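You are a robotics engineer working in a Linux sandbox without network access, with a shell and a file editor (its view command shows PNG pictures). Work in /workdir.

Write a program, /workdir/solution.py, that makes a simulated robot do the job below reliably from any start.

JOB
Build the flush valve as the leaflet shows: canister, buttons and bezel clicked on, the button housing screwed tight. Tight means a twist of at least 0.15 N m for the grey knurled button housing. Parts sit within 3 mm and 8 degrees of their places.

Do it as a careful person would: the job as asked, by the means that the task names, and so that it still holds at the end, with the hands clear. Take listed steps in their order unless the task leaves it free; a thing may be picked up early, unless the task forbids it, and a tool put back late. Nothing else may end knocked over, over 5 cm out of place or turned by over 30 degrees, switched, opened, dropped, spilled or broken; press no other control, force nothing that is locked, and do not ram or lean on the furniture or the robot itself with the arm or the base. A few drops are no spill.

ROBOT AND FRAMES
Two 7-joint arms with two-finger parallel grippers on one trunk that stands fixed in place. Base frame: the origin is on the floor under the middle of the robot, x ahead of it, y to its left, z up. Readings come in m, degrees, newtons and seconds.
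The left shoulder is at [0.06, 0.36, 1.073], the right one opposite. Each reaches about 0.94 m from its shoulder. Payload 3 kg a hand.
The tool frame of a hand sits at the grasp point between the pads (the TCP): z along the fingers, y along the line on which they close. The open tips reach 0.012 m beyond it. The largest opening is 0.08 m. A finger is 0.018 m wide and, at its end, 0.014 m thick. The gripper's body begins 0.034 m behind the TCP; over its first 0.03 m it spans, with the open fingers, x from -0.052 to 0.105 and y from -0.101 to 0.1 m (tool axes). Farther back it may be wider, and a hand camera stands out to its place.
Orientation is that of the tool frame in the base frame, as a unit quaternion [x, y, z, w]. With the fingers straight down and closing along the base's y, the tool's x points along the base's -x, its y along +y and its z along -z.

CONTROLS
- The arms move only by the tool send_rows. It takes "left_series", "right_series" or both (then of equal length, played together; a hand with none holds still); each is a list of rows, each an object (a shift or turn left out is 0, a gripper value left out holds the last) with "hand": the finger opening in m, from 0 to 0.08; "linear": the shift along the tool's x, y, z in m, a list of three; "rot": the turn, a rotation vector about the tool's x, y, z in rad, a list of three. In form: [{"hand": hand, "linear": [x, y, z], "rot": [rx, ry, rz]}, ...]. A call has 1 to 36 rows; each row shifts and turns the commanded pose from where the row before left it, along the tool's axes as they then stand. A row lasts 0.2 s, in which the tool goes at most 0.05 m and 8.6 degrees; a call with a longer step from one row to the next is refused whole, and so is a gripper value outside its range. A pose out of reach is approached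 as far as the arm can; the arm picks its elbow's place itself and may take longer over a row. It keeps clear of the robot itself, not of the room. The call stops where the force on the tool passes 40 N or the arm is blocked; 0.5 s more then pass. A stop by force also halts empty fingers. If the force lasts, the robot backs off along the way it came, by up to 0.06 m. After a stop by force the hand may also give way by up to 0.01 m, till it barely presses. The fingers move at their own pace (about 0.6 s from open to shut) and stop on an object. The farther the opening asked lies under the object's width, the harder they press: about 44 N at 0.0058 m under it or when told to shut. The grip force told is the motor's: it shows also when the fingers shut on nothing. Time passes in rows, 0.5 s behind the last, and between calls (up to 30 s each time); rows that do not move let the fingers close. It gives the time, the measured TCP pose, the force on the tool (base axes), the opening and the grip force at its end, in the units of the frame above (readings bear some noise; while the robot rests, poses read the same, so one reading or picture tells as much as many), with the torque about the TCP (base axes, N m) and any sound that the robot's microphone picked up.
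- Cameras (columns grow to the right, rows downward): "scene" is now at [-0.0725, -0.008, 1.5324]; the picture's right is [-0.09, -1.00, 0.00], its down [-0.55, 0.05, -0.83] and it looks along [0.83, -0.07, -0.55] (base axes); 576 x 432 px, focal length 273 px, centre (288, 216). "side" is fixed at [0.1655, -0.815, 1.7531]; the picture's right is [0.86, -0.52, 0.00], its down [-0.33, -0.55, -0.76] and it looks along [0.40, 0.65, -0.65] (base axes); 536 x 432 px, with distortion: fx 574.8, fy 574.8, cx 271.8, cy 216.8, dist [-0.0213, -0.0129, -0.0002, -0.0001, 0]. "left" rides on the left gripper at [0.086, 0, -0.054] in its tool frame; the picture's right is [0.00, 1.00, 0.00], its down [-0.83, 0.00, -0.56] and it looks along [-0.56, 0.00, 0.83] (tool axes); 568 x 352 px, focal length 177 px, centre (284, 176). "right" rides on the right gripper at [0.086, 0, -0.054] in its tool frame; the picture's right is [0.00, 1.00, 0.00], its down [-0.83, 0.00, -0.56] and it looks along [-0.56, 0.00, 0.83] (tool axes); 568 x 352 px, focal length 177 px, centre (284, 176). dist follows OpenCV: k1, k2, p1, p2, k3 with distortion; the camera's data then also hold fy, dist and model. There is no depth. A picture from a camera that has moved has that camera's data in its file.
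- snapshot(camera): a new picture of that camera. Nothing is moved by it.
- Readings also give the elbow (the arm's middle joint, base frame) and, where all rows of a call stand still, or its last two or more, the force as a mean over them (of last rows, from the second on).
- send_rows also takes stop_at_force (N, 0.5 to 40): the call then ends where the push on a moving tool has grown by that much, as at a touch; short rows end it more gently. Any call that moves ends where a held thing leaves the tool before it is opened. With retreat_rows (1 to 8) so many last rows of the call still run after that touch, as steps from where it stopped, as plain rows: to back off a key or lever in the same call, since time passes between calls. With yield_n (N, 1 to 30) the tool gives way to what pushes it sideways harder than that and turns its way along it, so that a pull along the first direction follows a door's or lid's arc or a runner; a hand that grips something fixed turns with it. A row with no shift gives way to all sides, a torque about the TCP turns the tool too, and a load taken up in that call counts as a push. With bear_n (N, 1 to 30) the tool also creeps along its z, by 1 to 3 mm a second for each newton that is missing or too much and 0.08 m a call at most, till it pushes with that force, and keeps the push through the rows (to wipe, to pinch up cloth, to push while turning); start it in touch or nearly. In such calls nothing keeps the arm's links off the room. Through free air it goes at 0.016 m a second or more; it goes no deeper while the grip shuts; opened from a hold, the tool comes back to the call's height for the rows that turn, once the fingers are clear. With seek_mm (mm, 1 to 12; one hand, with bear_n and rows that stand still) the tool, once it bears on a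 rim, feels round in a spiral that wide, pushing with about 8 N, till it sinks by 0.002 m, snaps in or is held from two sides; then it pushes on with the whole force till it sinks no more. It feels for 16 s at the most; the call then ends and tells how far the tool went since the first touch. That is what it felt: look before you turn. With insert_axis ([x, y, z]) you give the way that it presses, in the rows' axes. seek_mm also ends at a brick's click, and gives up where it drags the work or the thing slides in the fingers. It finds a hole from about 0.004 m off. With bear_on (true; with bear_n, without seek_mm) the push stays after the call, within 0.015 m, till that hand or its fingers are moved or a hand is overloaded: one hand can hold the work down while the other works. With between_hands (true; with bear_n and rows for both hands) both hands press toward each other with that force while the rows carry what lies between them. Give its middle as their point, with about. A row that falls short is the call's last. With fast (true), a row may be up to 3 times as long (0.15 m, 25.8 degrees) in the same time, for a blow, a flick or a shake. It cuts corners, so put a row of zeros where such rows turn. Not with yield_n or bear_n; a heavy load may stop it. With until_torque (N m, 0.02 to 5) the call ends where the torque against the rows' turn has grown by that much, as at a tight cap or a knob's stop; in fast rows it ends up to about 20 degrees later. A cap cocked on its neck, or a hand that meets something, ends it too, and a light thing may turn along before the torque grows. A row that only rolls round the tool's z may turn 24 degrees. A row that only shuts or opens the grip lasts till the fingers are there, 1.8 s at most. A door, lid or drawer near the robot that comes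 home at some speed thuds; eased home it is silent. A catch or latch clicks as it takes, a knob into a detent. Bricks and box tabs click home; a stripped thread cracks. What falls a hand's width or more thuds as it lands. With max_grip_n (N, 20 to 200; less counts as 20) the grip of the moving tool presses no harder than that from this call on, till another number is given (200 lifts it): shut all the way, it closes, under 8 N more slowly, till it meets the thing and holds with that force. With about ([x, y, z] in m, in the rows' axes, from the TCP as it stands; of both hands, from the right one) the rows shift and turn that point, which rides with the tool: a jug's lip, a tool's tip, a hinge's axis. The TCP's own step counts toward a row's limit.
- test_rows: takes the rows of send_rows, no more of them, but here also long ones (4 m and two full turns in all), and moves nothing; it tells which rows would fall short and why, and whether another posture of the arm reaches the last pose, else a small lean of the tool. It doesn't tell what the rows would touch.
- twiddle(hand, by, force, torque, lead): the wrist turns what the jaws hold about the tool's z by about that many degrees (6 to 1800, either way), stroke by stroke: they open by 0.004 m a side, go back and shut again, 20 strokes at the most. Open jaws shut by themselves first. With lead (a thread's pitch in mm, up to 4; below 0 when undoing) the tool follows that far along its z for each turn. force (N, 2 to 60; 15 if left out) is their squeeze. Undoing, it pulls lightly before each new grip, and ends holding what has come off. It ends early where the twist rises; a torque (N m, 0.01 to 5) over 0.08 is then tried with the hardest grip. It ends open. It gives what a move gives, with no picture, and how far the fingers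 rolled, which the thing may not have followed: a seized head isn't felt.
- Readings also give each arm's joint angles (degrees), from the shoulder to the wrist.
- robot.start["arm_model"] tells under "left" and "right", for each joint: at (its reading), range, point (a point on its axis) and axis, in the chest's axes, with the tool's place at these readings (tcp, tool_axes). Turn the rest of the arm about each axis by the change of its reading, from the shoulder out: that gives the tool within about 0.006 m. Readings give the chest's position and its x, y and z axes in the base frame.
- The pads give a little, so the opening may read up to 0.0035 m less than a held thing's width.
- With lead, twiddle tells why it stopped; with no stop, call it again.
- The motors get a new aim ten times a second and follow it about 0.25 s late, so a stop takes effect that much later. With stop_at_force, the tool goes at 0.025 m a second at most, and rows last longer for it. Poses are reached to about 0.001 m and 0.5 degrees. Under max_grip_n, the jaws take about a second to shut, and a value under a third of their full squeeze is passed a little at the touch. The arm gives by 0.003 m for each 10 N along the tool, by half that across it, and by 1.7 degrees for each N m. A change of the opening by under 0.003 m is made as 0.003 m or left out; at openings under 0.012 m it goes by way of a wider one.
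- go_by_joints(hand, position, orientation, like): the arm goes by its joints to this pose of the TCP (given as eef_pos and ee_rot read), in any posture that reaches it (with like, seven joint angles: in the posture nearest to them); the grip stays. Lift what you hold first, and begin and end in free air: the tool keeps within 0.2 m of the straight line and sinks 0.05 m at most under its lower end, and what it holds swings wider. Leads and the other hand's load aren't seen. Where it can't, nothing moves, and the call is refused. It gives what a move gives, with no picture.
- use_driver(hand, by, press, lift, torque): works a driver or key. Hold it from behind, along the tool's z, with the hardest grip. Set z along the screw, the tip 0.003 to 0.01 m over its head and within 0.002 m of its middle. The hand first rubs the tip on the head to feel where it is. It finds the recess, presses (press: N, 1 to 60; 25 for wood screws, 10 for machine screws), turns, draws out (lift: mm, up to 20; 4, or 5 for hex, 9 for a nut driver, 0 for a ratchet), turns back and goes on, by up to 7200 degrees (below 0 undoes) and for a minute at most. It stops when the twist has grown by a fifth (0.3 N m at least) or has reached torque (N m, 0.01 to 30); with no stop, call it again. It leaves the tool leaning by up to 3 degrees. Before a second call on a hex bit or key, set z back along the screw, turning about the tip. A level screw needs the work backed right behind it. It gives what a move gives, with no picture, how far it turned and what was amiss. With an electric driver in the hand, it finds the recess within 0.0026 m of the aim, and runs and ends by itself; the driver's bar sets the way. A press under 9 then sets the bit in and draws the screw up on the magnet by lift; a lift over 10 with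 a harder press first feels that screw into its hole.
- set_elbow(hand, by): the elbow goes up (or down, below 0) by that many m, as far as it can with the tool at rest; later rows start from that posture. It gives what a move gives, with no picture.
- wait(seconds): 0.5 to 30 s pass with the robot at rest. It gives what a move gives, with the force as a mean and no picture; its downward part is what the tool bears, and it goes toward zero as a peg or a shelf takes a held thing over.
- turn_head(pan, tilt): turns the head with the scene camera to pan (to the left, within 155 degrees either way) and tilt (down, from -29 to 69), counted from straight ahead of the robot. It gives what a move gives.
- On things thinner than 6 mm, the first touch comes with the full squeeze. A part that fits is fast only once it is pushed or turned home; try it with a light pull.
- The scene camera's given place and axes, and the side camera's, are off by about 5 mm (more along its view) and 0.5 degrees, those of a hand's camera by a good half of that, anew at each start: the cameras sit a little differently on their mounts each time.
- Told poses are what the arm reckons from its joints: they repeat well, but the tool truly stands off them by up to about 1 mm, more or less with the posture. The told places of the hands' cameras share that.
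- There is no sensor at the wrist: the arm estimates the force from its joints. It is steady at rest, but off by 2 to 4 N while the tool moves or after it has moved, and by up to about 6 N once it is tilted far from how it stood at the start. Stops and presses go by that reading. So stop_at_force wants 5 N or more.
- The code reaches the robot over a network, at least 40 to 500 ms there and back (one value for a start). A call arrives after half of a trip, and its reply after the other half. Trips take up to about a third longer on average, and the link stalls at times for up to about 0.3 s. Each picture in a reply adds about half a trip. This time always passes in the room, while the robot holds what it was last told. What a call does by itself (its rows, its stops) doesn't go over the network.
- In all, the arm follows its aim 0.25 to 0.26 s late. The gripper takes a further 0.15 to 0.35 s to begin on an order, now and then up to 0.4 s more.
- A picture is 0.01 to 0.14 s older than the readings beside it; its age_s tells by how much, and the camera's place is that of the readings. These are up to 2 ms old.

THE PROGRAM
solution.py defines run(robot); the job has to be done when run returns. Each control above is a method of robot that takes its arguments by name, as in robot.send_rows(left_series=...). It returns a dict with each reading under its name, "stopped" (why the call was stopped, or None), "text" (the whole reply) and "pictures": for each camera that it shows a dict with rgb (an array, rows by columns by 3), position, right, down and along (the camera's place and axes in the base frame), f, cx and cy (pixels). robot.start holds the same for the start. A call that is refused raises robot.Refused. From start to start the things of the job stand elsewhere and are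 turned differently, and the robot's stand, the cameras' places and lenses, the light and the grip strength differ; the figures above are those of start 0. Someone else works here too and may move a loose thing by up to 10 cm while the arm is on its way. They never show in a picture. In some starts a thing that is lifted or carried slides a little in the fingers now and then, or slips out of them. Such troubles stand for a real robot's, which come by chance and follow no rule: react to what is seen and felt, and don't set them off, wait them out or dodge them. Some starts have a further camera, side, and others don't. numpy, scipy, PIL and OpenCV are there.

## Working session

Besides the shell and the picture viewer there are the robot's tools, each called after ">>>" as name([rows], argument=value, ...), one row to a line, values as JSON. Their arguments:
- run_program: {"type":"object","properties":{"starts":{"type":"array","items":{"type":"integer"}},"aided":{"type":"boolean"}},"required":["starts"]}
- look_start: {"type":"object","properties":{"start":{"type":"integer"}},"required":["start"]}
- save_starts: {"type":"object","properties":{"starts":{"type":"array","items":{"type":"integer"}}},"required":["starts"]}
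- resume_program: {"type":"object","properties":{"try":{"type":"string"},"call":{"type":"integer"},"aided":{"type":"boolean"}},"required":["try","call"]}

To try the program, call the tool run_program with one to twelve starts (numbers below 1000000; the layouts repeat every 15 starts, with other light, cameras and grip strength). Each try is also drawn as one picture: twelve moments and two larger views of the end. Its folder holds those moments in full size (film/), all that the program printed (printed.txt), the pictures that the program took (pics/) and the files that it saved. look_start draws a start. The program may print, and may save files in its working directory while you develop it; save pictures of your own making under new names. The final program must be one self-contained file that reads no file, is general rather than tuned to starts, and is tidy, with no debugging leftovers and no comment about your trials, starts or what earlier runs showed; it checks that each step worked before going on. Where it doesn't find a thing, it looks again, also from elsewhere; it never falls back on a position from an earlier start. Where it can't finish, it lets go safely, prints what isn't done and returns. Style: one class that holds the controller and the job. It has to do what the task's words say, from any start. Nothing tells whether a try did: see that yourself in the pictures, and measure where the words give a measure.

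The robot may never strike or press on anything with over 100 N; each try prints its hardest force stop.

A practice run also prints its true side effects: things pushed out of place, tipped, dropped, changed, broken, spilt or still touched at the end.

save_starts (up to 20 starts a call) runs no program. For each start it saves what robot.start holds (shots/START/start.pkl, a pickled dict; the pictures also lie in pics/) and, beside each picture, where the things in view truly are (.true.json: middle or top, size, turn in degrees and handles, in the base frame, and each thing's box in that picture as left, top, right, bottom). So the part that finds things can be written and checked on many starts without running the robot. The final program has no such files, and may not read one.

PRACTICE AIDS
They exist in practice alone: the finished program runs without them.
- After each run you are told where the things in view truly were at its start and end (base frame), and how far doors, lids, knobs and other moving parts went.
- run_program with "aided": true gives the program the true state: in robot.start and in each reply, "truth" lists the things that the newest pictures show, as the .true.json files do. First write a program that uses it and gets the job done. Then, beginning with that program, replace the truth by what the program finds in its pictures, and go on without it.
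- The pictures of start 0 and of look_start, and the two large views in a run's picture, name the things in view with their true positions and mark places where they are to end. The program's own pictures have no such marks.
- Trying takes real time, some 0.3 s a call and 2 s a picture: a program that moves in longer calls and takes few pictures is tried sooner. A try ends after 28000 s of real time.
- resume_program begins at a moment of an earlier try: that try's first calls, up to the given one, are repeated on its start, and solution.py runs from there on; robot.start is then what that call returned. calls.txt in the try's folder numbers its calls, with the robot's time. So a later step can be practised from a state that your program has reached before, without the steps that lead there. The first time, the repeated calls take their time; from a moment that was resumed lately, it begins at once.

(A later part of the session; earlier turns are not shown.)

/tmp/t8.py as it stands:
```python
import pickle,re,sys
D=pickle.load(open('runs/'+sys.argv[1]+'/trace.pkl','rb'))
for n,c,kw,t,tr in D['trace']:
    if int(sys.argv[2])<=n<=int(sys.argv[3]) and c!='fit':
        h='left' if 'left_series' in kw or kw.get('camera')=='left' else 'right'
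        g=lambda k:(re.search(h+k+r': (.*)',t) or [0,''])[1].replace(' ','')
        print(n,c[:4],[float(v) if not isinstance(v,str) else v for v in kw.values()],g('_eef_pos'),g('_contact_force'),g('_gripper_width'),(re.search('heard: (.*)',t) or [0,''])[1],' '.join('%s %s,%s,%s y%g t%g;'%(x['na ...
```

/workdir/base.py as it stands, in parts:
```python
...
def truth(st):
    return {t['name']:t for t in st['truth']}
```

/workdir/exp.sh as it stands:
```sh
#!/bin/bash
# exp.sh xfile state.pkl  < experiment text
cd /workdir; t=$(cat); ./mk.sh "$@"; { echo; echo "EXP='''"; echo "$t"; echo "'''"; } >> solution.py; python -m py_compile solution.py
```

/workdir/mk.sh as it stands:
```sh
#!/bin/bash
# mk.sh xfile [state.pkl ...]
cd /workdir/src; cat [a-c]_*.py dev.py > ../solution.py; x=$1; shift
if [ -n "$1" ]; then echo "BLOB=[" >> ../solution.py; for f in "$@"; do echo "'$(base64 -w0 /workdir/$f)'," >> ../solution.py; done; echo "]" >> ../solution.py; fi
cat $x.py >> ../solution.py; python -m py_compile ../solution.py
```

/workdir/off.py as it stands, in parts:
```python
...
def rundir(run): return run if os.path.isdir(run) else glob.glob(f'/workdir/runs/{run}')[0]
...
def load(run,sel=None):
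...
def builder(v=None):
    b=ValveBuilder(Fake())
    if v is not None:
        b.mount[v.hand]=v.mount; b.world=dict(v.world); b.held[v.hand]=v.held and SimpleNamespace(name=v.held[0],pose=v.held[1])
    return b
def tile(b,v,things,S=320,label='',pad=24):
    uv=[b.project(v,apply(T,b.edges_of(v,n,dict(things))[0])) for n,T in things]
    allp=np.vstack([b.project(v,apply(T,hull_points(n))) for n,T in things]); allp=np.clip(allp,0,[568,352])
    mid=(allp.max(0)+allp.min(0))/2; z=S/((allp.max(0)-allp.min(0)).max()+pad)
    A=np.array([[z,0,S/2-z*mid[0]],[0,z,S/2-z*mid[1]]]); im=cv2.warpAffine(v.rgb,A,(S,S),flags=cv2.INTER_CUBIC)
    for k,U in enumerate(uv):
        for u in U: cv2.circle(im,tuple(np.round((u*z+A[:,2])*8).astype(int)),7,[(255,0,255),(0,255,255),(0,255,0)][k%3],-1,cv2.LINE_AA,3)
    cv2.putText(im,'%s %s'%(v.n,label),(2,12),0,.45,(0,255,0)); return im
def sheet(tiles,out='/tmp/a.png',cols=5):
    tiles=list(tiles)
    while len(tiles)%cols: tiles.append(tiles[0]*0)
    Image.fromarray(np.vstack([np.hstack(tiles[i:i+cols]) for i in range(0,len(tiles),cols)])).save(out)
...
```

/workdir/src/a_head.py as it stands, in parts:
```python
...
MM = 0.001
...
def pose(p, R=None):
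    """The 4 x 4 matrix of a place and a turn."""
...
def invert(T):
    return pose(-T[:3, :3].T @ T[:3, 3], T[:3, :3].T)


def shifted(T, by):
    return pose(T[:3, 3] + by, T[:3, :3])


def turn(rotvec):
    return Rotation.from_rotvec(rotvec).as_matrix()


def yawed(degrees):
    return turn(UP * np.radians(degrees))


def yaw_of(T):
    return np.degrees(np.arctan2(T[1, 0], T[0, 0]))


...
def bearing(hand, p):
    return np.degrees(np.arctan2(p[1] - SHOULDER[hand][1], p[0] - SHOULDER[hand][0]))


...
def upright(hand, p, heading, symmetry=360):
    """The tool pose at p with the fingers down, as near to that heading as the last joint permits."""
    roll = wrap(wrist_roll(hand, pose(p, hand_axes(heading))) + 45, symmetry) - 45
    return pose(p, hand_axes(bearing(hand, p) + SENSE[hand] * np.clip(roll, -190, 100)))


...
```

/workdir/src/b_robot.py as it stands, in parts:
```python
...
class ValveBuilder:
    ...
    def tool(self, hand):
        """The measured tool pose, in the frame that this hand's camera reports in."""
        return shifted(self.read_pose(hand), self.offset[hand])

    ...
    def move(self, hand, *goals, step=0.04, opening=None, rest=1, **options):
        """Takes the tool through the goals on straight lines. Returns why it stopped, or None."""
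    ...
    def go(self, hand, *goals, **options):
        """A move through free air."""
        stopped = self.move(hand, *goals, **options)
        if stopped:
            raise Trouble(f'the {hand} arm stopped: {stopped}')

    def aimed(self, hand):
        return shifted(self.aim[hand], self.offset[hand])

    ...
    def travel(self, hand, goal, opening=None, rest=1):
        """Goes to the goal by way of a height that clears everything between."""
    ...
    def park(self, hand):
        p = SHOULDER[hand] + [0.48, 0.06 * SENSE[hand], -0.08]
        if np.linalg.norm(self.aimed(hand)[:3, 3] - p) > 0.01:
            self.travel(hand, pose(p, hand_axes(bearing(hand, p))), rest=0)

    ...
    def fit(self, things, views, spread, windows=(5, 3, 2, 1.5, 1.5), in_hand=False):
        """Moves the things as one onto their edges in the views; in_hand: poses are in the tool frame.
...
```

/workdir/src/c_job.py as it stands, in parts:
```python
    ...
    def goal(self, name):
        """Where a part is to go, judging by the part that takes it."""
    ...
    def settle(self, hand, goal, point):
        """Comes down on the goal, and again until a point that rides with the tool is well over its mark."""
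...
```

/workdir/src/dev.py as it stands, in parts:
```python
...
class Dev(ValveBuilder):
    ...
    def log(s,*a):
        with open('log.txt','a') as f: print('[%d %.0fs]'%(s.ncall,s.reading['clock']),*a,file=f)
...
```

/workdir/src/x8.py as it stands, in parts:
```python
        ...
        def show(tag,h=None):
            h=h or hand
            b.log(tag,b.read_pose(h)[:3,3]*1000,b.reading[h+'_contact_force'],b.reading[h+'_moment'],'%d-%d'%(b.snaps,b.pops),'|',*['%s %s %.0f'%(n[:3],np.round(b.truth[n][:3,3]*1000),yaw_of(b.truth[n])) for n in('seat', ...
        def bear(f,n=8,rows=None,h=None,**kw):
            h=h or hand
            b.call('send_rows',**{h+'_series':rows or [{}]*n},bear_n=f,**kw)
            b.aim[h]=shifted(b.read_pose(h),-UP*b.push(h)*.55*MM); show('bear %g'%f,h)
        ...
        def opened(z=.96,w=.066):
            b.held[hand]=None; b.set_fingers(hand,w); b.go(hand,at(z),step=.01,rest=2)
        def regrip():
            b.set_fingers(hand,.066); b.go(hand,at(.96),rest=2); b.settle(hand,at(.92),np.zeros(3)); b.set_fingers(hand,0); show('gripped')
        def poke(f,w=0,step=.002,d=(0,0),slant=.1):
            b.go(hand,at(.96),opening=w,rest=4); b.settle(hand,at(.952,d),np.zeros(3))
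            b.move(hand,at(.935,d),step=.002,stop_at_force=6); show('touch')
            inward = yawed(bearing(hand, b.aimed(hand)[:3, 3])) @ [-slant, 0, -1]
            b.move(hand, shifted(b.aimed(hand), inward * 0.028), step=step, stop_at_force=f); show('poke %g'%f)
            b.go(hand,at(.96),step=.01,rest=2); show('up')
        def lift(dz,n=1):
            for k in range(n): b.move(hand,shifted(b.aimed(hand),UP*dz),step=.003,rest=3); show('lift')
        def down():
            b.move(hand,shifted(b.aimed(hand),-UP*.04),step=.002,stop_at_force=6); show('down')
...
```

```bash
cd /workdir; grep -v "settle\|click" $(ls -d runs/* | tail -1)/log.txt | cut -c1-250
```

```text
[465 864s] start [727.8   2.2 920.8] [-1.1, -1.4, 5.9] [0.06, 0.05, -0.09] 4-1 | sea [727.   2. 740.] -126 can [726.   2. 776.] -129 bra [711. -22. 861.] 56 bez [727.   2. 896.] -124
[466 866s]   >> stopped in row 9 (right hand): the force on the tool changed by as muc {'heard': 'snap, pop'}
[466 866s] press [728.    2.2 921. ] [-0.2, -0.8, 3.6] [-0.01, 0.14, -0.13] 5-2 | sea [727.   2. 740.] -126 can [727.   2. 777.] -129 bra [711. -22. 862.] 56 bez [727.   2. 896.] -124
[468 870s] open [728.1   1.9 959.2] [0.2, -0.7, -1.5] [0.11, 0.01, -0.07] 5-2 | sea [727.   2. 740.] -126 can [727.   2. 777.] -129 bra [711. -22. 862.] 56 bez [727.   2. 897.] -125
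[472 877s]   >> stopped in row 6 (right hand): the force on the tool changed by as muc 
[472 877s] touch [727.9   2.7 947.7] [0.9, 0.0, 0.7] [-0.09, 0.15, 0.0] 5-2 | sea [727.   2. 740.] -126 can [727.   2. 777.] -129 bra [711. -22. 862.] 56 bez [727.   2. 896.] -125
[473 880s]   >> stopped in row 14 (right hand): the force on the tool changed by as mu {'heard': 'snap'}
[473 880s] poke 32 [728.5   2.9 946.7] [0.3, -0.9, 2.5] [0.04, 0.03, 0.0] 6-2 | sea [727.   2. 740.] -126 can [727.   2. 776.] -129 bra [711. -22. 861.] 56 bez [727.   2. 895.] -125
[474 882s] up [727.1   1.8 959.7] [0.1, -0.6, -0.4] [0.05, -0.02, -0.07] 6-2 | sea [727.   2. 740.] -126 can [727.   2. 776.] -129 bra [711. -22. 861.] 56 bez [727.   2. 895.] -125
```

```bash
cd /workdir && cat > last.sh <<'EOF'
#!/bin/bash
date; grep -v "settle\|click\|stopped in row.*muc *$\|stopped in row.*mu *$" $(ls -d /workdir/runs/* | tail -1)/log.txt | cut -c1-${1:-200}
EOF
chmod +x last.sh; ./exp.sh x8 runs/033_start174/state_465.pkl <<'EOF'
bear(25,10); bear(4,10)
opened(); show('open')
if net()<4: poke(32)
if net()<4:
    regrip(); lift(.005); down(); opened(); show('open'); poke(32)
if net()<4:
    regrip(); lift(.015); down(); opened(); show('open'); poke(32)
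if net()<4:
    regrip(); lift(.028); down(); opened(); show('open'); poke(32)
EOF
```

```text
(no output)
```

>>> resume_program(try="033_start174", call=488, aided=true)

```text
start 174: the program ran to its end; ended at 886 s after 11 calls; force stops 0; side effects: none; picture: runs/043_start174/film.png
truly, at the start (base frame, m): valve seat middle [0.757, -0.013, 0.782], turned -127.0 degrees; red seal washer middle [0.84, -0.189, 0.761], turned -57.0 degrees; black piston tube middle [0.84, 0.133, 0.792], turned -67.0 degrees; yellow float middle [0.75, 0.149, 0.756], turned -76.0 degrees; steel weight ring middle [0.654, 0.12, 0.745], turned -124.0 degrees; white overflow pipe middle [0.915, -0.307, 0.81], turned -57.0 degrees; orange pipe brace middle [0.688, 0.266, 0.745], turned -55.0 degrees; blue push rod middle [0.869, -0.235, 0.763], turned -57.0 degrees; green push rod middle [0.891, -0.269, 0.763], turned -57.0 degrees; blue valve canister middle [0.813, 0.276, 0.796], turned -104.0 degrees; grey knurled button housing middle [0.571, 0.259, 0.76], turned -79.0 degrees; large flush button middle [0.627, -0.104, 0.749], turned -65.0 degrees; small flush button middle [0.724, -0.154, 0.749], turned -85.0 degrees; chrome button bezel middle [0.633, -0.206, 0.756], turned -111.0 degrees; valve parts board middle [0.877, -0.248, 0.755], turned -57.0 degrees
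truly, at the end (base frame, m): valve seat middle [0.718, -0.01, 0.782], turned -126.0 degrees; white overflow pipe middle [0.693, -0.045, 0.824], turned -24.0 degrees; orange pipe brace middle [0.711, -0.022, 0.866], turned 56.0 degrees; blue valve canister middle [0.727, 0.002, 0.832], turned -129.0 degrees; grey knurled button housing middle [0.727, 0.002, 0.891], turned -122.0 degrees; large flush button middle [0.733, 0.01, 0.925], turned -57.0 degrees; small flush button middle [0.72, -0.009, 0.925], turned -116.0 degrees; chrome button bezel middle [0.727, 0.002, 0.912], turned -124.0 degrees; leaflet middle [1.036, 0.126, 0.873], turned -101.0 degrees; valve parts board middle [0.878, -0.248, 0.755], turned -57.0 degrees
done 885.8 6 2
```

```bash
cd /workdir && ./last.sh; ./exp.sh x8 runs/033_start174/state_465.pkl <<'EOF'
opened(); show('open')
if net()<4: poke(32,w=.032)
if net()<4: poke(32)
if net()<4:
    regrip(); lift(.005); down(); opened(); show('open'); poke(28)
EOF
```

```text
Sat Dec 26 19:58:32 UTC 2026
[465 864s] start [727.8   2.2 920.8] [-1.1, -1.4, 5.9] [0.06, 0.05, -0.09] 4-1 | sea [727.   2. 740.] -126 can [726.   2. 776.] -129 bra [711. -22. 861.] 56 bez [727.   2. 896.] -124
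[466 866s]   >> stopped in row 9 (right hand): the force on the tool changed by as muc {'heard': 'snap, pop'}
[466 866s] press [728.    2.2 921. ] [-0.2, -0.8, 3.6] [-0.01, 0.14, -0.13] 5-2 | sea [727.   2. 740.] -126 can [727.   2. 777.] -129 bra [711. -22. 862.] 56 bez [727.   2. 896.] -124
[467 868s] bear 25 [729.    2.5 919.4] [-4.9, -3.4, 24.2] [-0.09, 0.29, -0.13] 5-2 | sea [727.   2. 740.] -126 can [728.   2. 776.] -129 bra [712. -22. 861.] 56 bez [728.   2. 895.] -124
[468 871s] bear 4 [729.2   2.5 919.6] [0.2, 0.5, 3.3] [0.14, -0.13, -0.13] 5-2 | sea [727.   2. 740.] -126 can [728.   2. 776.] -129 bra [712. -22. 861.] 56 bez [728.   2. 895.] -124
[470 874s] open [728.2   2.1 959.2] [0.7, -1.0, -0.1] [0.15, 0.09, -0.1] 5-2 | sea [727.   2. 740.] -126 can [728.   2. 776.] -129 bra [712. -22. 861.] 56 bez [728.   2. 895.] -124
[474 881s] touch [729.2   2.5 946.6] [1.1, -1.2, 0.0] [0.07, 0.13, 0.0] 5-2 | sea [727.   2. 740.] -126 can [728.   2. 776.] -129 bra [712. -22. 861.] 56 bez [728.   2. 895.] -124
[475 884s]   >> stopped in row 13 (right hand): the force on the tool changed by as mu {'heard': 'snap'}
[475 884s] poke 32 [729.3   2.1 946.5] [0.1, -1.2, 2.1] [0.06, 0.1, 0.0] 6-2 | sea [727.   2. 740.] -126 can [727.   2. 776.] -129 bra [711. -22. 861.] 56 bez [727.   2. 895.] -124
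[476 886s] up [727.9   2.1 959.4] [0.3, -0.4, -2.5] [0.01, 0.0, -0.09] 6-2 | sea [727.   2. 740.] -126 can [727.   2. 776.] -129 bra [711. -22. 861.] 56 bez [727.   2. 895.] -124
```

>>> resume_program(try="033_start174", call=488, aided=true)

```text
start 174: the program ran to its end; ended at 869 s after 3 calls; force stops 0; side effects: none; picture: runs/044_start174/film.png
truly, at the start (base frame, m): valve seat middle [0.757, -0.013, 0.782], turned -127.0 degrees; red seal washer middle [0.84, -0.189, 0.761], turned -57.0 degrees; black piston tube middle [0.84, 0.133, 0.792], turned -67.0 degrees; yellow float middle [0.75, 0.149, 0.756], turned -76.0 degrees; steel weight ring middle [0.654, 0.12, 0.745], turned -124.0 degrees; white overflow pipe middle [0.915, -0.307, 0.81], turned -57.0 degrees; orange pipe brace middle [0.688, 0.266, 0.745], turned -55.0 degrees; blue push rod middle [0.869, -0.235, 0.763], turned -57.0 degrees; green push rod middle [0.891, -0.269, 0.763], turned -57.0 degrees; blue valve canister middle [0.813, 0.276, 0.796], turned -104.0 degrees; grey knurled button housing middle [0.571, 0.259, 0.76], turned -79.0 degrees; large flush button middle [0.627, -0.104, 0.749], turned -65.0 degrees; small flush button middle [0.724, -0.154, 0.749], turned -85.0 degrees; chrome button bezel middle [0.633, -0.206, 0.756], turned -111.0 degrees; valve parts board middle [0.877, -0.248, 0.755], turned -57.0 degrees
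truly, at the end (base frame, m): valve seat middle [0.718, -0.01, 0.782], turned -126.0 degrees; white overflow pipe middle [0.693, -0.045, 0.825], turned -24.0 degrees; orange pipe brace middle [0.712, -0.022, 0.866], turned 56.0 degrees; blue valve canister middle [0.728, 0.002, 0.832], turned -129.0 degrees; grey knurled button housing middle [0.728, 0.002, 0.891], turned -122.0 degrees; large flush button middle [0.733, 0.01, 0.925], turned -57.0 degrees; small flush button middle [0.721, -0.009, 0.925], turned -117.0 degrees; chrome button bezel middle [0.728, 0.002, 0.912], turned -124.0 degrees; leaflet middle [1.036, 0.126, 0.873], turned -101.0 degrees; valve parts board middle [0.878, -0.248, 0.755], turned -57.0 degrees
done 869.3 5 1
```

```bash
cd /workdir && ./last.sh
```

```text
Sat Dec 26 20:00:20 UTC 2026
[465 864s] start [727.8   2.2 920.8] [-1.1, -1.4, 5.9] [0.06, 0.05, -0.09] 4-1 | sea [727.   2. 740.] -126 can [726.   2. 776.] -129 bra [711. -22. 861.] 56 bez [727.   2. 896.] -124
[466 866s]   >> stopped in row 9 (right hand): the force on the tool changed by as muc {'heard': 'snap'}
[466 866s] press [728.6   1.8 919.6] [0.5, -0.5, 0.0] [-0.01, 0.06, -0.12] 5-1 | sea [727.   2. 740.] -126 can [728.   2. 776.] -129 bra [712. -22. 861.] 56 bez [728.   2. 895.] -124
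[468 869s] open [728.5   2.6 960.4] [-0.1, -0.8, -2.2] [0.09, -0.03, -0.05] 5-1 | sea [727.   2. 740.] -126 can [728.   2. 776.] -129 bra [712. -22. 861.] 56 bez [728.   2. 895.] -124
```

```bash
cd /workdir && ./exp.sh x8 runs/033_start174/state_465.pkl <<'EOF'
opened(); show('open')
if net()<4:
    poke(34,w=.032)
    regrip(); lift(.001,5); down(); opened(); show('open')
    if net()<4: poke(34)
    regrip(); lift(.001,5); down(); opened(); show('open')
EOF
```

```text
(no output)
```

>>> resume_program(try="033_start174", call=488, aided=true)

```text
start 174: the program ran to its end; ended at 932 s after 38 calls; force stops 0; side effects: none; picture: runs/045_start174/film.png
truly, at the start (base frame, m): valve seat middle [0.757, -0.013, 0.782], turned -127.0 degrees; red seal washer middle [0.84, -0.189, 0.761], turned -57.0 degrees; black piston tube middle [0.84, 0.133, 0.792], turned -67.0 degrees; yellow float middle [0.75, 0.149, 0.756], turned -76.0 degrees; steel weight ring middle [0.654, 0.12, 0.745], turned -124.0 degrees; white overflow pipe middle [0.915, -0.307, 0.81], turned -57.0 degrees; orange pipe brace middle [0.688, 0.266, 0.745], turned -55.0 degrees; blue push rod middle [0.869, -0.235, 0.763], turned -57.0 degrees; green push rod middle [0.891, -0.269, 0.763], turned -57.0 degrees; blue valve canister middle [0.813, 0.276, 0.796], turned -104.0 degrees; grey knurled button housing middle [0.571, 0.259, 0.76], turned -79.0 degrees; large flush button middle [0.627, -0.104, 0.749], turned -65.0 degrees; small flush button middle [0.724, -0.154, 0.749], turned -85.0 degrees; chrome button bezel middle [0.633, -0.206, 0.756], turned -111.0 degrees; valve parts board middle [0.877, -0.248, 0.755], turned -57.0 degrees
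truly, at the end (base frame, m): valve seat middle [0.722, -0.012, 0.782], turned -128.0 degrees; white overflow pipe middle [0.695, -0.046, 0.824], turned -24.0 degrees; orange pipe brace middle [0.714, -0.023, 0.866], turned 53.0 degrees; blue valve canister middle [0.731, 0.0, 0.832], turned -131.0 degrees; grey knurled button housing middle [0.731, 0.0, 0.891], turned -124.0 degrees; large flush button middle [0.736, 0.008, 0.925], turned -57.0 degrees; small flush button middle [0.723, -0.011, 0.925], turned -119.0 degrees; chrome button bezel middle [0.731, 0.0, 0.912], turned -127.0 degrees; leaflet middle [1.036, 0.126, 0.873], turned -101.0 degrees; valve parts board middle [0.878, -0.248, 0.755], turned -57.0 degrees
done 932.0 6 2
```

```bash
cd /workdir && ./last.sh
```

```text
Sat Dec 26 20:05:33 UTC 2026
[465 864s] start [727.8   2.2 920.8] [-1.1, -1.4, 5.9] [0.06, 0.05, -0.09] 4-1 | sea [727.   2. 740.] -126 can [726.   2. 776.] -129 bra [711. -22. 861.] 56 bez [727.   2. 896.] -124
[466 866s]   >> stopped in row 9 (right hand): the force on the tool changed by as muc {'heard': 'snap, pop'}
[466 866s] press [728.    2.2 921. ] [-0.2, -0.8, 3.6] [-0.01, 0.14, -0.13] 5-2 | sea [727.   2. 740.] -126 can [727.   2. 777.] -129 bra [711. -22. 862.] 56 bez [727.   2. 896.] -124
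[468 870s] open [728.2   1.9 958.8] [0.2, -0.9, -1.7] [0.13, 0.0, -0.07] 5-2 | sea [727.   2. 740.] -126 can [727.   2. 777.] -129 bra [711. -22. 862.] 56 bez [727.   2. 897.] -125
[471 874s] touch [728.6   2.9 947.5] [0.8, -0.9, 0.4] [0.12, 0.21, 0.01] 5-2 | sea [727.   2. 740.] -126 can [727.   2. 777.] -129 bra [711. -22. 862.] 56 bez [727.   2. 896.] -125
[472 878s]   >> stopped in row 15 (right hand): the force on the tool changed by as mu {'heard': 'snap'}
[472 878s] poke 34 [728.6   3.  946.1] [0.4, -0.1, 3.6] [-0.07, 0.04, -0.07] 6-2 | sea [727.   2. 740.] -126 can [727.   2. 776.] -129 bra [711. -22. 861.] 55 bez [727.   2. 895.] -125
[473 879s] up [726.9   1.7 959.6] [0.4, 0.3, -1.1] [0.0, 0.08, -0.06] 6-2 | sea [727.   2. 740.] -126 can [727.   2. 776.] -129 bra [711. -22. 861.] 55 bez [727.   2. 895.] -125
[480 892s] gripped [728.    3.  920.5] [-0.5, -0.9, -0.1] [0.3, 0.05, -0.05] 6-2 | sea [727.   2. 740.] -126 can [727.   2. 776.] -129 bra [711. -22. 861.] 55 bez [727.   3. 895.] -125
[481 894s] lift [728.    1.8 920.5] [-0.4, -0.4, -3.7] [0.15, -0.01, -0.06] 6-2 | sea [727.   1. 740.] -126 can [727.   1. 776.] -129 bra [711. -23. 861.] 55 bez [727.   1. 895.] -125
[482 895s] lift [728.    2.  920.7] [0.1, -0.2, -3.3] [0.11, 0.04, -0.02] 6-2 | sea [727.   0. 740.] -126 can [727.   1. 776.] -129 bra [711. -23. 861.] 55 bez [727.   2. 895.] -125
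[483 897s] lift [727.9   1.9 922. ] [0.1, 0.4, -3.5] [0.07, 0.02, 0.08] 6-2 | sea [727.   0. 741.] -126 can [727.   1. 777.] -129 bra [711. -23. 863.] 55 bez [727.   2. 897.] -125
[484 898s] lift [727.8   2.2 923.2] [-0.8, -0.4, -6.1] [0.14, -0.06, 0.04] 6-2 | sea [727.   0. 742.] -126 can [727.   1. 779.] -129 bra [711. -23. 864.] 55 bez [727.   2. 898.] -125
[485 900s] lift [727.9   2.1 924.2] [-0.9, -0.6, -7.1] [0.14, -0.04, 0.04] 6-2 | sea [727.   0. 743.] -126 can [727.   1. 780.] -129 bra [711. -23. 865.] 55 bez [727.   2. 899.] -125
[486 901s] note moved bezel [ 0. -1. -4.] yaw 0
[486 901s] down [728.    1.6 920.8] [-0.3, -0.9, -0.9] [0.17, -0.01, -0.08] 6-2 | sea [727.   0. 740.] -126 can [727.   1. 776.] -129 bra [711. -23. 861.] 55 bez [727.   1. 895.] -125
[487 904s] note moved bezel [ 3. -3.  0.] yaw -2
[488 906s] open [730.8  -0.3 959.3] [0.3, -0.9, -0.4] [0.09, 0.05, -0.01] 6-2 | sea [729.  -1. 740.] -129 can [730.  -2. 776.] -132 bra [713. -25. 861.] 53 bez [730.  -2. 895.] -127
[495 918s] gripped [730.9  -1.6 920.4] [0.4, -1.2, -0.4] [0.05, 0.03, -0.06] 6-2 | sea [729.  -1. 740.] -129 can [730.  -2. 776.] -132 bra [713. -25. 861.] 53 bez [730.  -2. 895.] -127
[496 920s] lift [730.9  -1.8 920.5] [0.6, -1.7, -2.3] [0.09, 0.02, -0.04] 6-2 | sea [729.  -2. 740.] -129 can [730.  -2. 776.] -132 bra [713. -25. 861.] 53 bez [730.  -2. 895.] -127
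[497 922s] lift [730.9  -2.  921.4] [0.4, -1.5, -3.5] [0.11, 0.03, -0.03] 6-2 | sea [730.  -1. 741.] -129 can [730.  -2. 777.] -132 bra [713. -25. 862.] 53 bez [730.  -2. 896.] -127
[498 923s] lift [731.1  -2.1 922.7] [-0.3, -1.4, -6.7] [0.12, 0.0, -0.01] 6-2 | sea [730.  -1. 742.] -129 can [730.  -2. 778.] -132 bra [713. -25. 863.] 53 bez [730.  -2. 897.] -127
[499 924s] lift [731.2  -1.8 923.6] [-0.4, -0.2, -7.0] [0.04, 0.0, -0.01] 6-2 | sea [730.  -1. 743.] -129 can [730.  -2. 779.] -132 bra [713. -25. 864.] 53 bez [730.  -2. 899.] -127
[500 926s] lift [731.4  -1.9 924.7] [-0.2, -0.2, -7.1] [0.0, -0.01, 0.0] 6-2 | sea [730.  -1. 744.] -129 can [730.  -1. 780.] -132 bra [714. -25. 865.] 53 bez [730.  -2. 900.] -127
[501 928s] note moved bezel [ 0.  1. -5.] yaw 0
[501 928s] down [731.4  -1.  920.2] [-0.1, 0.2, -1.8] [-0.07, 0.02, -0.02] 6-2 | sea [730.  -1. 740.] -129 can [730.  -1. 776.] -132 bra [714. -24. 861.] 53 bez [730.  -1. 895.] -127
[503 932s] open [731.   -0.9 959. ] [0.7, -0.6, -0.9] [0.04, -0.01, -0.03] 6-2 | sea [731.  -0. 740.] -128 can [731.   0. 776.] -131 bra [714. -23. 861.] 53 bez [731.   0. 895.] -127
```

```bash
cd /workdir && grep -h -A12 "===== canister" runs/0[123]*/log.txt | grep -o "click [0-9]*" | sort | uniq -c; cat runs/03[03]*/log.txt | grep -o "click [0-9]*" | sort | uniq -c; ./exp.sh x8 runs/033_start174/state_465.pkl <<'EOF'
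opened(); show('open'); b.built.append('bezel'); b.world['bezel']=b.goal('bezel')
if net()<4:
    b.park('right'); h='left'
    def over(z): return upright(h,np.r_[b.truth['canister'][:2,3],z],yaw_of(b.world['housing']),180)
    b.travel(h,over(.97),.032,rest=3)
    for slant,f,far in ((.1,28,.025),(.1,34,.025),(.1,34,.03),(.05,34,.03),(.15,34,.03),(0,34,.03),(.2,34,.03)):
        b.settle(h,over(.952),np.zeros(3)); b.move(h,over(.935),step=.002,stop_at_force=6); show('touch',h)
        inward = yawed(bearing(h, b.aimed(h)[:3, 3])) @ [-slant, 0, -1]
        b.move(h, shifted(b.aimed(h), inward * far), step=.002, stop_at_force=f); show('poke %g %g %g'%(slant,f,far),h)
        b.go(h,over(.96),step=.01,rest=2)
        if net()==4: break
EOF
```

```text
      5 click 28
     15 click 14
     16 click 18
     23 click 28
      3 click 31
      3 click 34
      3 click 37
      1 click 39
      3 click 40
      3 click 43
      3 click 46
      3 click 49
```

>>> resume_program(try="033_start174", call=488, aided=true)

```text
start 174: the program ran to its end; ended at 952 s after 40 calls; force stops 0; side effects: none; picture: runs/046_start174/film.png
truly, at the start (base frame, m): valve seat middle [0.757, -0.013, 0.782], turned -127.0 degrees; red seal washer middle [0.84, -0.189, 0.761], turned -57.0 degrees; black piston tube middle [0.84, 0.133, 0.792], turned -67.0 degrees; yellow float middle [0.75, 0.149, 0.756], turned -76.0 degrees; steel weight ring middle [0.654, 0.12, 0.745], turned -124.0 degrees; white overflow pipe middle [0.915, -0.307, 0.81], turned -57.0 degrees; orange pipe brace middle [0.688, 0.266, 0.745], turned -55.0 degrees; blue push rod middle [0.869, -0.235, 0.763], turned -57.0 degrees; green push rod middle [0.891, -0.269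, 0.763], turned -57.0 degrees; blue valve canister middle [0.813, 0.276, 0.796], turned -104.0 degrees; grey knurled button housing middle [0.571, 0.259, 0.76], turned -79.0 degrees; large flush button middle [0.627, -0.104, 0.749], turned -65.0 degrees; small flush button middle [0.724, -0.154, 0.749], turned -85.0 degrees; chrome button bezel middle [0.633, -0.206, 0.756], turned -111.0 degrees; valve parts board middle [0.877, -0.248, 0.755], turned -57.0 degrees
truly, at the end (base frame, m): valve seat middle [0.718, -0.01, 0.782], turned -126.0 degrees; white overflow pipe middle [0.693, -0.045, 0.824], turned -24.0 degrees; orange pipe brace middle [0.711, -0.022, 0.866], turned 56.0 degrees; blue valve canister middle [0.727, 0.002, 0.832], turned -129.0 degrees; grey knurled button housing middle [0.727, 0.002, 0.891], turned -122.0 degrees; small flush button middle [0.72, -0.01, 0.925], turned -117.0 degrees; chrome button bezel middle [0.727, 0.002, 0.912], turned -124.0 degrees; leaflet middle [1.036, 0.126, 0.873], turned -101.0 degrees; valve parts board middle [0.878, -0.248, 0.755], turned -57.0 degrees
done 952.1 5 2
```

```bash
cd /workdir && ./last.sh
```

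```text
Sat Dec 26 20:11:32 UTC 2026
[465 864s] start [727.8   2.2 920.8] [-1.1, -1.4, 5.9] [0.06, 0.05, -0.09] 4-1 | sea [727.   2. 740.] -126 can [726.   2. 776.] -129 bra [711. -22. 861.] 56 bez [727.   2. 896.] -124
[466 866s]   >> stopped in row 9 (right hand): the force on the tool changed by as muc {'heard': 'snap, pop'}
[466 866s] press [728.    2.2 921. ] [-0.2, -0.8, 3.6] [-0.01, 0.14, -0.13] 5-2 | sea [727.   2. 740.] -126 can [727.   2. 777.] -129 bra [711. -22. 862.] 56 bez [727.   2. 896.] -124
[468 870s] open [728.2   1.9 958.8] [0.2, -0.9, -1.7] [0.13, 0.0, -0.07] 5-2 | sea [727.   2. 740.] -126 can [727.   2. 777.] -129 bra [711. -22. 862.] 56 bez [727.   2. 897.] -125
[474 886s]   >> stopped in row 9 (left hand): the force on the tool changed by as much 
[474 886s] touch [728.7   2.1 941.9] [-0.5, -0.3, -0.3] [0.07, 0.03, -0.14] 5-2 | sea [727.   2. 740.] -126 can [727.   2. 777.] -129 bra [711. -22. 862.] 56 bez [727.   2. 896.] -125
[475 889s] poke 0.1 28 0.025 [728.4   2.2 940.6] [-2.4, 0.7, 0.8] [0.04, -0.07, -0.29] 5-2 | sea [727.   2. 740.] -126 can [727.   2. 776.] -129 bra [711. -22. 861.] 56 bez [727.   2. 895.] -124
[478 894s]   >> stopped in row 9 (left hand): the force on the tool changed by as much 
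[478 894s] touch [728.3   2.2 940.6] [-2.4, 0.0, 0.6] [0.03, -0.12, -0.14] 5-2 | sea [727.   2. 740.] -126 can [727.   2. 776.] -129 bra [711. -22. 861.] 56 bez [727.   2. 895.] -124
[479 897s] poke 0.1 34 0.025 [729.1   2.3 940.4] [-0.3, -0.5, 3.9] [-0.05, 0.1, -0.12] 5-2 | sea [727.   2. 740.] -126 can [727.   2. 776.] -129 bra [711. -22. 861.] 56 bez [727.   2. 895.] -124
[483 905s] touch [728.1   2.1 940.8] [-0.6, -1.0, 0.2] [0.01, -0.04, -0.16] 5-2 | sea [727.   2. 740.] -126 can [727.   2. 776.] -129 bra [711. -22. 861.] 56 bez [727.   2. 895.] -124
[484 908s] poke 0.1 34 0.03 [728.6   2.2 940.9] [1.2, 0.5, 0.8] [-0.16, -0.04, -0.09] 5-2 | sea [727.   2. 740.] -126 can [727.   2. 776.] -129 bra [711. -22. 861.] 56 bez [726.   2. 895.] -124
[490 919s] touch [728.1   1.7 940.9] [-1.3, -0.1, -0.5] [-0.21, -0.11, -0.07] 5-2 | sea [727.   2. 740.] -126 can [727.   2. 776.] -129 bra [711. -22. 861.] 56 bez [727.   2. 895.] -124
[491 923s] poke 0.05 34 0.03 [728.5   1.7 940.8] [-1.9, 0.5, 2.5] [-0.09, -0.04, -0.18] 5-2 | sea [727.   2. 740.] -126 can [727.   2. 776.] -129 bra [711. -22. 861.] 56 bez [727.   2. 895.] -124
[494 928s] touch [728.    2.1 940.4] [-0.9, 1.7, -0.2] [-0.11, -0.03, -0.14] 5-2 | sea [727.   2. 740.] -126 can [727.   2. 776.] -129 bra [711. -22. 861.] 56 bez [727.   2. 895.] -124
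[495 931s] poke 0.15 34 0.03 [728.9   2.4 940.5] [-1.2, 0.2, 3.7] [-0.02, -0.14, -0.09] 5-2 | sea [727.   2. 740.] -126 can [727.   2. 776.] -129 bra [711. -22. 861.] 56 bez [727.   2. 895.] -124
[499 939s] touch [728.4   2.5 940.7] [0.4, -0.7, 0.3] [0.09, 0.22, 0.04] 5-2 | sea [727.   2. 740.] -126 can [727.   2. 776.] -129 bra [711. -22. 861.] 56 bez [727.   2. 895.] -124
[500 942s] poke 0 34 0.03 [730.1   1.8 940.6] [-2.7, 1.1, 4.3] [-0.07, 0.04, -0.13] 5-2 | sea [727.   2. 740.] -126 can [727.   2. 776.] -129 bra [712. -22. 861.] 56 bez [727.   2. 895.] -125
[503 947s] touch [728.1   1.8 940.5] [-1.3, 0.4, 0.2] [-0.04, 0.02, 0.04] 5-2 | sea [727.   2. 740.] -126 can [727.   2. 776.] -129 bra [711. -22. 861.] 56 bez [727.   2. 895.] -125
[504 951s] poke 0.2 34 0.03 [728.6   2.5 940.5] [-0.2, 0.0, 2.3] [0.01, 0.08, -0.16] 5-2 | sea [727.   2. 740.] -126 can [727.   2. 776.] -129 bra [711. -22. 861.] 56 bez [727.   2. 895.] -124
```

```bash
cd /workdir && cat /tmp/h1.py; grep -n -A22 "===== small button" runs/033_start164/log.txt | cut -c1-220 | head -40; grep -h "held " runs/0[23]*/log.txt | awk '$NF>2.5' | cut -c1-100
```

```text
exec(open('/workdir/off.py').read())
def held_tiles(run,name,S=250):
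    d=rundir(run); D=pickle.load(open(d+'/trace.pkl','rb')); G={}
    for n,c,kw,_,_ in D['trace']:
        if c=='fit' and kw['kw'].get('in_hand') and name in kw['things']: G.setdefault(n,[]).append(kw)
    need=set(sum([g[0]['views'] for g in G.values()],[])); V,_=load(d,lambda i,n:n in need); tiles=[]
    for n,g in G.items():
        best=g[0]
        for kw in g[1:]:
            if kw['out'][1]>best['out'][1]+.06: best=kw
        for k in best['views'][-2:]:
            v=V[k]; b=builder(v); b.mount=best['mount']; b.world=best['world']
            tiles.append(tile(b,v,[(name,v.tool@best['out'][0][name])],S,label='%.2f'%best['out'][1]))
        T=v.tool@best['out'][0][name]; t=v.truth[name]
        print(run,n,'err',(T-t)[:3,3]*1000,'tilt %.1f yaw err %.1f'%(tilt_of(T),wrap(yaw_of(T)-yaw_of(t))))
    return tiles
if __name__=='__main__': sheet(sum([held_tiles(*a.split(':')) for a in sys.argv[1:]],[]),cols=6)
252:[403 761s] ===== small button right pitch 5 5 rolls 0 -35 drop 0 
253-[409 771s]     fit ['small button']  3 d [0.4  0.07 0.59] r [ 0. -0. -0.] share 0.77
254-[412 776s]    settle [ 0.14  0.17 -0.24]
255-[413 778s] grip 15.5 30.3 [-1.0, 0.3, 1.7]
256-[420 789s]     fit ['seat', 'washer', 'tube', 'float', 'ring', 'canister', 'pipe', 'brace', 'housing', 'green rod', 'blue rod']  3 d [-0.15  0.17 -0.21] r [-0.    0.    0.05] share 0.66
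257-[420 789s]     fit ['small button'] H 2 d [ 0.06 -0.12 -0.21] r [-0.01  0.03 -0.  ] share 0.57
258-[420 789s] held 0.62 [ 2.29 -0.06 -1.12] swing 7.5
259-[420 789s] note replanned True
260-[426 798s]     fit ['seat', 'washer', 'tube', 'float', 'ring', 'canister', 'pipe', 'brace', 'housing', 'green rod', 'blue rod']  3 d [-0.07 -0.05 -0.11] r [-0.    0.    0.11] share 0.66
261-[426 798s]     fit ['small button'] H 2 d [ 0.05  0.01 -0.08] r [-0.02  0.1   0.  ] share 0.72
262-[426 798s] held 0.72 [ 0.05  0.01 -0.08] swing 0.1
263-[427 803s]    settle [ 0.36  0.29 -0.24]
264-[428 805s]    settle [-0.28 -0.2   0.15]
265-[429 807s]   >> stopped in row 7 (right hand): the force on the tool changed by as muc 
266-[429 807s] entry True [ 0.3   0.04 10.15] 0.31 [-2.0, 1.2, 0.3] 15.5
267-[430 808s]    settle [ 0.06 -0.41 -0.5 ]
268-[431 810s]    settle [0.06 0.03 0.11]
269-[432 812s] entry False [1.57 0.83 9.95] 0.21 [-3.3, -1.1, 11.2] 15.5
270-[433 814s]   >> stopped in row 5 (right hand): the force on the tool changed by as muc {'heard': 'pop'}
271-[433 814s] down  [1.62 0.96 5.65] 0.18 [-0.3, 1.0, 0.6] 15.5
272-[434 815s]   >>  {'heard': 'snap'}
273-[434 815s]    settle [-0.21  0.04  1.  ]
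274-[435 817s]   >> stopped in row 7 (right hand): the force on the tool changed by as muc 
[73 165s]   >> stopped in row 4 (right hand): the held thing left the tool; the comma 
[100 213s]   >> stopped in row 4 (left hand): the held thing left the tool; the comman 
[371 721s]   >> stopped in row 4 (right hand): the held thing left the tool; the comma 
[182 437s]   >> stopped in row 21 (right hand): the held thing left the tool; the comm 
[233 520s]   >> stopped in row 5 (left hand): the held thing left the tool; the comman 
[255 564s]   >> stopped in row 4 (left hand): the held thing left the tool; the comman 
[152 310s]   >> stopped in row 4 (left hand): the held thing left the tool; the comman 
[145 332s]   >> stopped in row 4 (left hand): the held thing left the tool; the comman 
[411 791s] held 0.70 [-2.3  -0.1  -0.78] swing 3.9
[436 833s] held 0.63 [-0.62  0.08 -1.49] swing 2.8
[367 699s] held 0.76 [-2.39 -0.2  -0.17] swing 4.7
[394 744s] held 0.72 [-2.5  -0.65 -0.37] swing 4.6
[420 789s] held 0.62 [ 2.29 -0.06 -1.12] swing 7.5
[383 706s] held 0.84 [-2.37  0.31 -0.31] swing 4.2
[344 714s] held 0.86 [-2.17 -0.29  0.55] swing 4.4
[375 771s] held 0.85 [-2.02 -0.27  0.56] swing 4.0
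[363 685s] held 0.88 [-1.94  0.04  0.58] swing 3.7
[433 852s] held 0.82 [-2.46 -0.24  0.02] swing 4.5
[377 716s] held 0.77 [-2.   -0.16  1.07] swing 4.2
[350 625s] held 0.75 [ 1.53  0.16 -1.6 ] swing 4.1
[99 218s]   >> stopped in row 4 (left hand): the held thing left the tool; the comman 
[170 350s]   >> stopped in row 4 (left hand): the held thing left the tool; the comman 
```

```bash
cd /workdir && grep -n -A45 "===== small button" runs/033_start164/log.txt | cut -c1-200 | tail -24; python /tmp/t8.py 033_start164 413 440 "small flush" "green" housing| cut -c1-230; cat > /tmp/h2.py <<'EOF'
exec(open('/workdir/off.py').read())
def table(run,call):
    d=rundir(run); D=pickle.load(open(d+'/trace.pkl','rb'))
    kw=[kw for n,c,kw,_,_ in D['trace'] if c=='fit' and n==call and kw['kw'].get('in_hand')][0]
    V,_=load(d,lambda i,n:n in kw['views']); views=[V[k] for k in kw['views']]; v=views[-1]
    b=builder(v); b.mount=kw['mount']; b.world=kw['world']; name,P=kw['held'][v.hand]; b.held[v.hand]=SimpleNamespace(name=name,pose=P)
    down=-v.tool[2,:3]; out={}
    for swing in range(-12,13,4):
        row=[]
        for slide in np.arange(-3,9.1,1.5):
            g=pose(down*slide*MM,turn([0,np.radians(swing),0]))@P
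            f,s=b.fit({name:g},views,(0.6,1,0.8,0.5,1.5 if swing else .7,.7),(4,3,2,1.5),in_hand=True); row.append(s); out[swing,slide]=f[name],s
        print(swing,np.array(row))
    print('true',(invert(v.tool)@v.truth[name]-P)[:3,3]*1000)
    k=max(out,key=lambda k:out[k][1])
    return [tile(b,v,[(name,v.tool@out[q][0])],300,label='%s %.2f'%(q,out[q][1])) for q in ((0,0.),k) for v in views]
if __name__=='__main__': sheet(sum([table(a.split(':')[0],int(a.split(':')[1])) for a in sys.argv[1:]],[]),cols=4)
EOF
python /tmp/h2.py 033_start164:420
```

```text
274-[435 817s]   >> stopped in row 7 (right hand): the force on the tool changed by as muc 
275-[435 817s] entry True [0.19 1.1  3.05] 0.16 [-0.5, 3.5, 3.0] 15.5
276-[437 821s] ===== poke small button
277-[444 831s]     fit ['seat', 'washer', 'tube', 'float', 'ring', 'canister', 'pipe', 'brace', 'housing', 'green rod', 'blue rod', 'small button']  3 d [ 0.4   0.06 -0.84] r [0.  0.  0.4] share 0.66
278-[445 835s]    settle [-0.12  0.19  0.1 ]
279-[447 842s]   >> stopped in row 14 (left hand): the force on the tool changed by as muc 
280-[447 842s] click 28 [-1.5, 0.2, 6.8]
281-[448 843s] ===== poke small button
282-[454 848s]     fit ['seat', 'washer', 'tube', 'float', 'ring', 'canister', 'pipe', 'brace', 'housing', 'green rod', 'blue rod', 'small button']  3 d [-0.04  0.07 -0.12] r [-0.    0.    0.09] share
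283-[455 852s]    settle [ 0.06 -0.07  0.04]
284-[457 858s]   >> stopped in row 14 (left hand): the force on the tool changed by as muc 
285-[457 858s] click 31 [-0.9, 0.0, 6.1]
286-[458 860s] ===== poke small button
287-[464 865s]     fit ['seat', 'washer', 'tube', 'float', 'ring', 'canister', 'pipe', 'brace', 'housing', 'green rod', 'blue rod', 'small button']  3 d [0.13 0.14 0.03] r [-0.    0.    0.06] share 0.
288-[465 869s]    settle [0.26 0.11 0.44]
289-[467 875s] click 34 [-3.1, -1.8, 30.9]
290-[468 877s] note the left arm stopped: it fell short
291-[468 877s] == checkpoint trouble
292-[468 877s] ===== poke small button
293-[474 882s]     fit ['seat', 'washer', 'tube', 'float', 'ring', 'canister', 'pipe', 'brace', 'housing', 'green rod', 'blue rod', 'small button']  3 d [-0.09 -0.01 -0.03] r [-0.    0.   -0.01] share
294-[475 886s]    settle [0.81 0.02 0.46]
295-[476 888s]    settle [ 0.21 -0.18  0.26]
296-[478 894s] click 37 [-1.5, -2.3, 27.9]
297-[479 896s] note the left arm stopped: it fell short
413 send [3.0] [0.7148,-0.2622,0.7554] [-1.0,0.3,1.7] 0.0155  grerod 712,-33,895 y-51 t0; grehou 714,-20,871 y-98 t0; smabut 714,-263,740 y-58 t0;
414 send [4.0] [0.7151,-0.2626,0.7957] [-1.4,0.7,0.8] 0.0155  grerod 712,-33,895 y-51 t0; grehou 714,-20,871 y-98 t0; smabut 715,-264,781 y-58 t0;
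415 send [25.0] [0.7509,-0.0541,0.963] [-1.6,0.2,0.3] 0.0155  grerod 712,-33,895 y-51 t0; grehou 714,-20,871 y-98 t0; smabut 751,-56,948 y-5 t0;
416 snap ['right']     grerod 712,-33,895 y-51 t0; grehou 714,-20,871 y-98 t0; smabut 751,-56,948 y-5 t0;
417 send [7.0] [0.673,-0.0111,0.9633] [-2.4,-0.6,0.4] 0.0155  grerod 712,-33,895 y-51 t0; grehou 714,-20,871 y-98 t0; smabut 673,-13,948 y-5 t0;
418 snap ['right']     grerod 712,-33,895 y-51 t0; grehou 714,-20,871 y-98 t0; smabut 673,-13,948 y-5 t0;
419 send [5.0] [0.7121,-0.0317,0.9528] [-3.2,1.5,1.6] 0.0155  grerod 712,-33,895 y-51 t0; grehou 714,-20,871 y-98 t0; smabut 712,-34,938 y-5 t0;
420 snap ['right']     grerod 712,-33,895 y-51 t0; grehou 714,-20,871 y-98 t0; smabut 712,-34,938 y-5 t0;
421 send [5.0] [0.7518,-0.0526,0.9624] [-3.0,0.8,1.2] 0.0155  grerod 712,-33,895 y-51 t0; grehou 714,-20,871 y-98 t0; smabut 752,-54,946 y-6 t7;
422 snap ['right']     grerod 712,-33,895 y-51 t0; grehou 714,-20,871 y-98 t0; smabut 752,-54,946 y-6 t7;
423 send [7.0] [0.6726,-0.0096,0.9621] [-1.4,1.8,-0.2] 0.0155  grerod 712,-33,895 y-51 t0; grehou 714,-20,871 y-98 t0; smabut 673,-11,945 y-5 t8;
424 snap ['right']     grerod 712,-33,895 y-51 t0; grehou 714,-20,871 y-98 t0; smabut 673,-11,945 y-5 t8;
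425 send [5.0] [0.7116,-0.0315,0.9522] [-2.2,1.2,1.3] 0.0155  grerod 712,-33,895 y-51 t0; grehou 714,-20,871 y-98 t0; smabut 712,-33,935 y-6 t8;
426 snap ['right']     grerod 712,-33,895 y-51 t0; grehou 714,-20,871 y-98 t0; smabut 712,-33,935 y-6 t8;
427 send [4.0] [0.7117,-0.0306,0.9421] [-2.2,-0.8,-0.1] 0.0155  grerod 712,-33,895 y-51 t0; grehou 714,-20,871 y-98 t0; smabut 712,-32,925 y-6 t7;
428 send [7.0] [0.7111,-0.0312,0.9425] [-3.6,0.3,0.6] 0.0155  grerod 712,-33,895 y-51 t0; grehou 714,-20,871 y-98 t0; smabut 712,-32,926 y-6 t8;
429 send [7.0, 11.0] [0.7116,-0.031,0.941] [-2.0,1.2,0.3] 0.0155  grerod 712,-33,895 y-51 t0; grehou 714,-20,871 y-98 t0; smabut 712,-32,924 y-6 t8;
430 send [3.0] [0.7119,-0.031,0.943] [-1.8,2.0,1.1] 0.0155  grerod 712,-33,895 y-51 t0; grehou 714,-20,871 y-98 t0; smabut 712,-32,926 y-6 t8;
431 send [7.0] [0.7119,-0.0304,0.9436] [-1.7,0.8,1.6] 0.0155  grerod 712,-33,895 y-51 t0; grehou 714,-20,871 y-98 t0; smabut 713,-32,927 y-6 t7;
432 send [7.0, 11.0] [0.7129,-0.0302,0.9408] [-3.3,-1.1,11.2] 0.0155  grerod 713,-33,895 y-51 t1; grehou 714,-20,871 y-98 t0; smabut 713,-31,924 y-6 t7;
433 send [6.0, 11.0] [0.713,-0.03,0.9365] [-0.3,1.0,0.6] 0.0155 pop grerod 712,-34,895 y-54 t5; grehou 714,-20,871 y-98 t0; smabut 713,-32,919 y-9 t30;
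434 send [3.0] [0.7107,-0.0304,0.94] [-0.2,3.1,-0.6] 0.0155 snap grerod 711,-34,895 y-63 t8; grehou 713,-20,871 y-98 t0; smabut 711,-32,923 y-9 t29;
435 send [7.0, 11.0] [0.7115,-0.0299,0.9339] [-0.5,3.5,3.0] 0.0155  grerod 710,-34,895 y-63 t7; grehou 713,-20,871 y-98 t0; smabut 712,-32,917 y-9 t29;
436 send [3.0] [0.7114,-0.0298,0.9339] [-0.3,1.6,2.1] 0.0284  grerod 712,-33,895 y-63 t0; grehou 714,-20,871 y-98 t0; smabut 724,-24,907 y-61 t96;
437 send [5.0] [0.7113,-0.0301,0.9638] [-2.3,-0.3,0.4] 0.0284  grerod 712,-33,895 y-63 t0; grehou 714,-20,871 y-98 t0; smabut 724,-24,907 y-61 t96;
438 send [11.0] [0.5409,-0.4196,0.9948] [-0.9,0.8,0.7] 0.0284  grerod 712,-33,895 y-63 t0; grehou 714,-20,871 y-98 t0; smabut 724,-24,907 y-61 t96;
439 send [16.0] [0.6685,-0.0246,0.9856] [-0.8,0.3,0.9] 0.0  grerod 712,-33,895 y-63 t0; grehou 714,-20,871 y-98 t0; smabut 724,-24,907 y-61 t96;
440 snap ['left']     grerod 712,-33,895 y-63 t0; grehou 714,-20,871 y-98 t0; smabut 724,-24,907 y-61 t96;
-12 [0.54 0.59 0.48 0.31 0.5  0.26 0.36 0.34 0.35]
-8 [0.3  0.52 0.49 0.32 0.44 0.33 0.28 0.28 0.35]
-4 [0.38 0.67 0.52 0.3  0.27 0.33 0.29 0.27 0.39]
0 [0.18 0.62 0.57 0.26 0.36 0.34 0.4  0.32 0.33]
4 [0.22 0.7  0.62 0.46 0.51 0.33 0.42 0.31 0.37]
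8 [0.25 0.75 0.48 0.32 0.46 0.38 0.26 0.32 0.32]
12 [0.36 0.63 0.45 0.31 0.35 0.37 0.34 0.34 0.2 ]
true [ 1.6  -1.83 -0.78]
```

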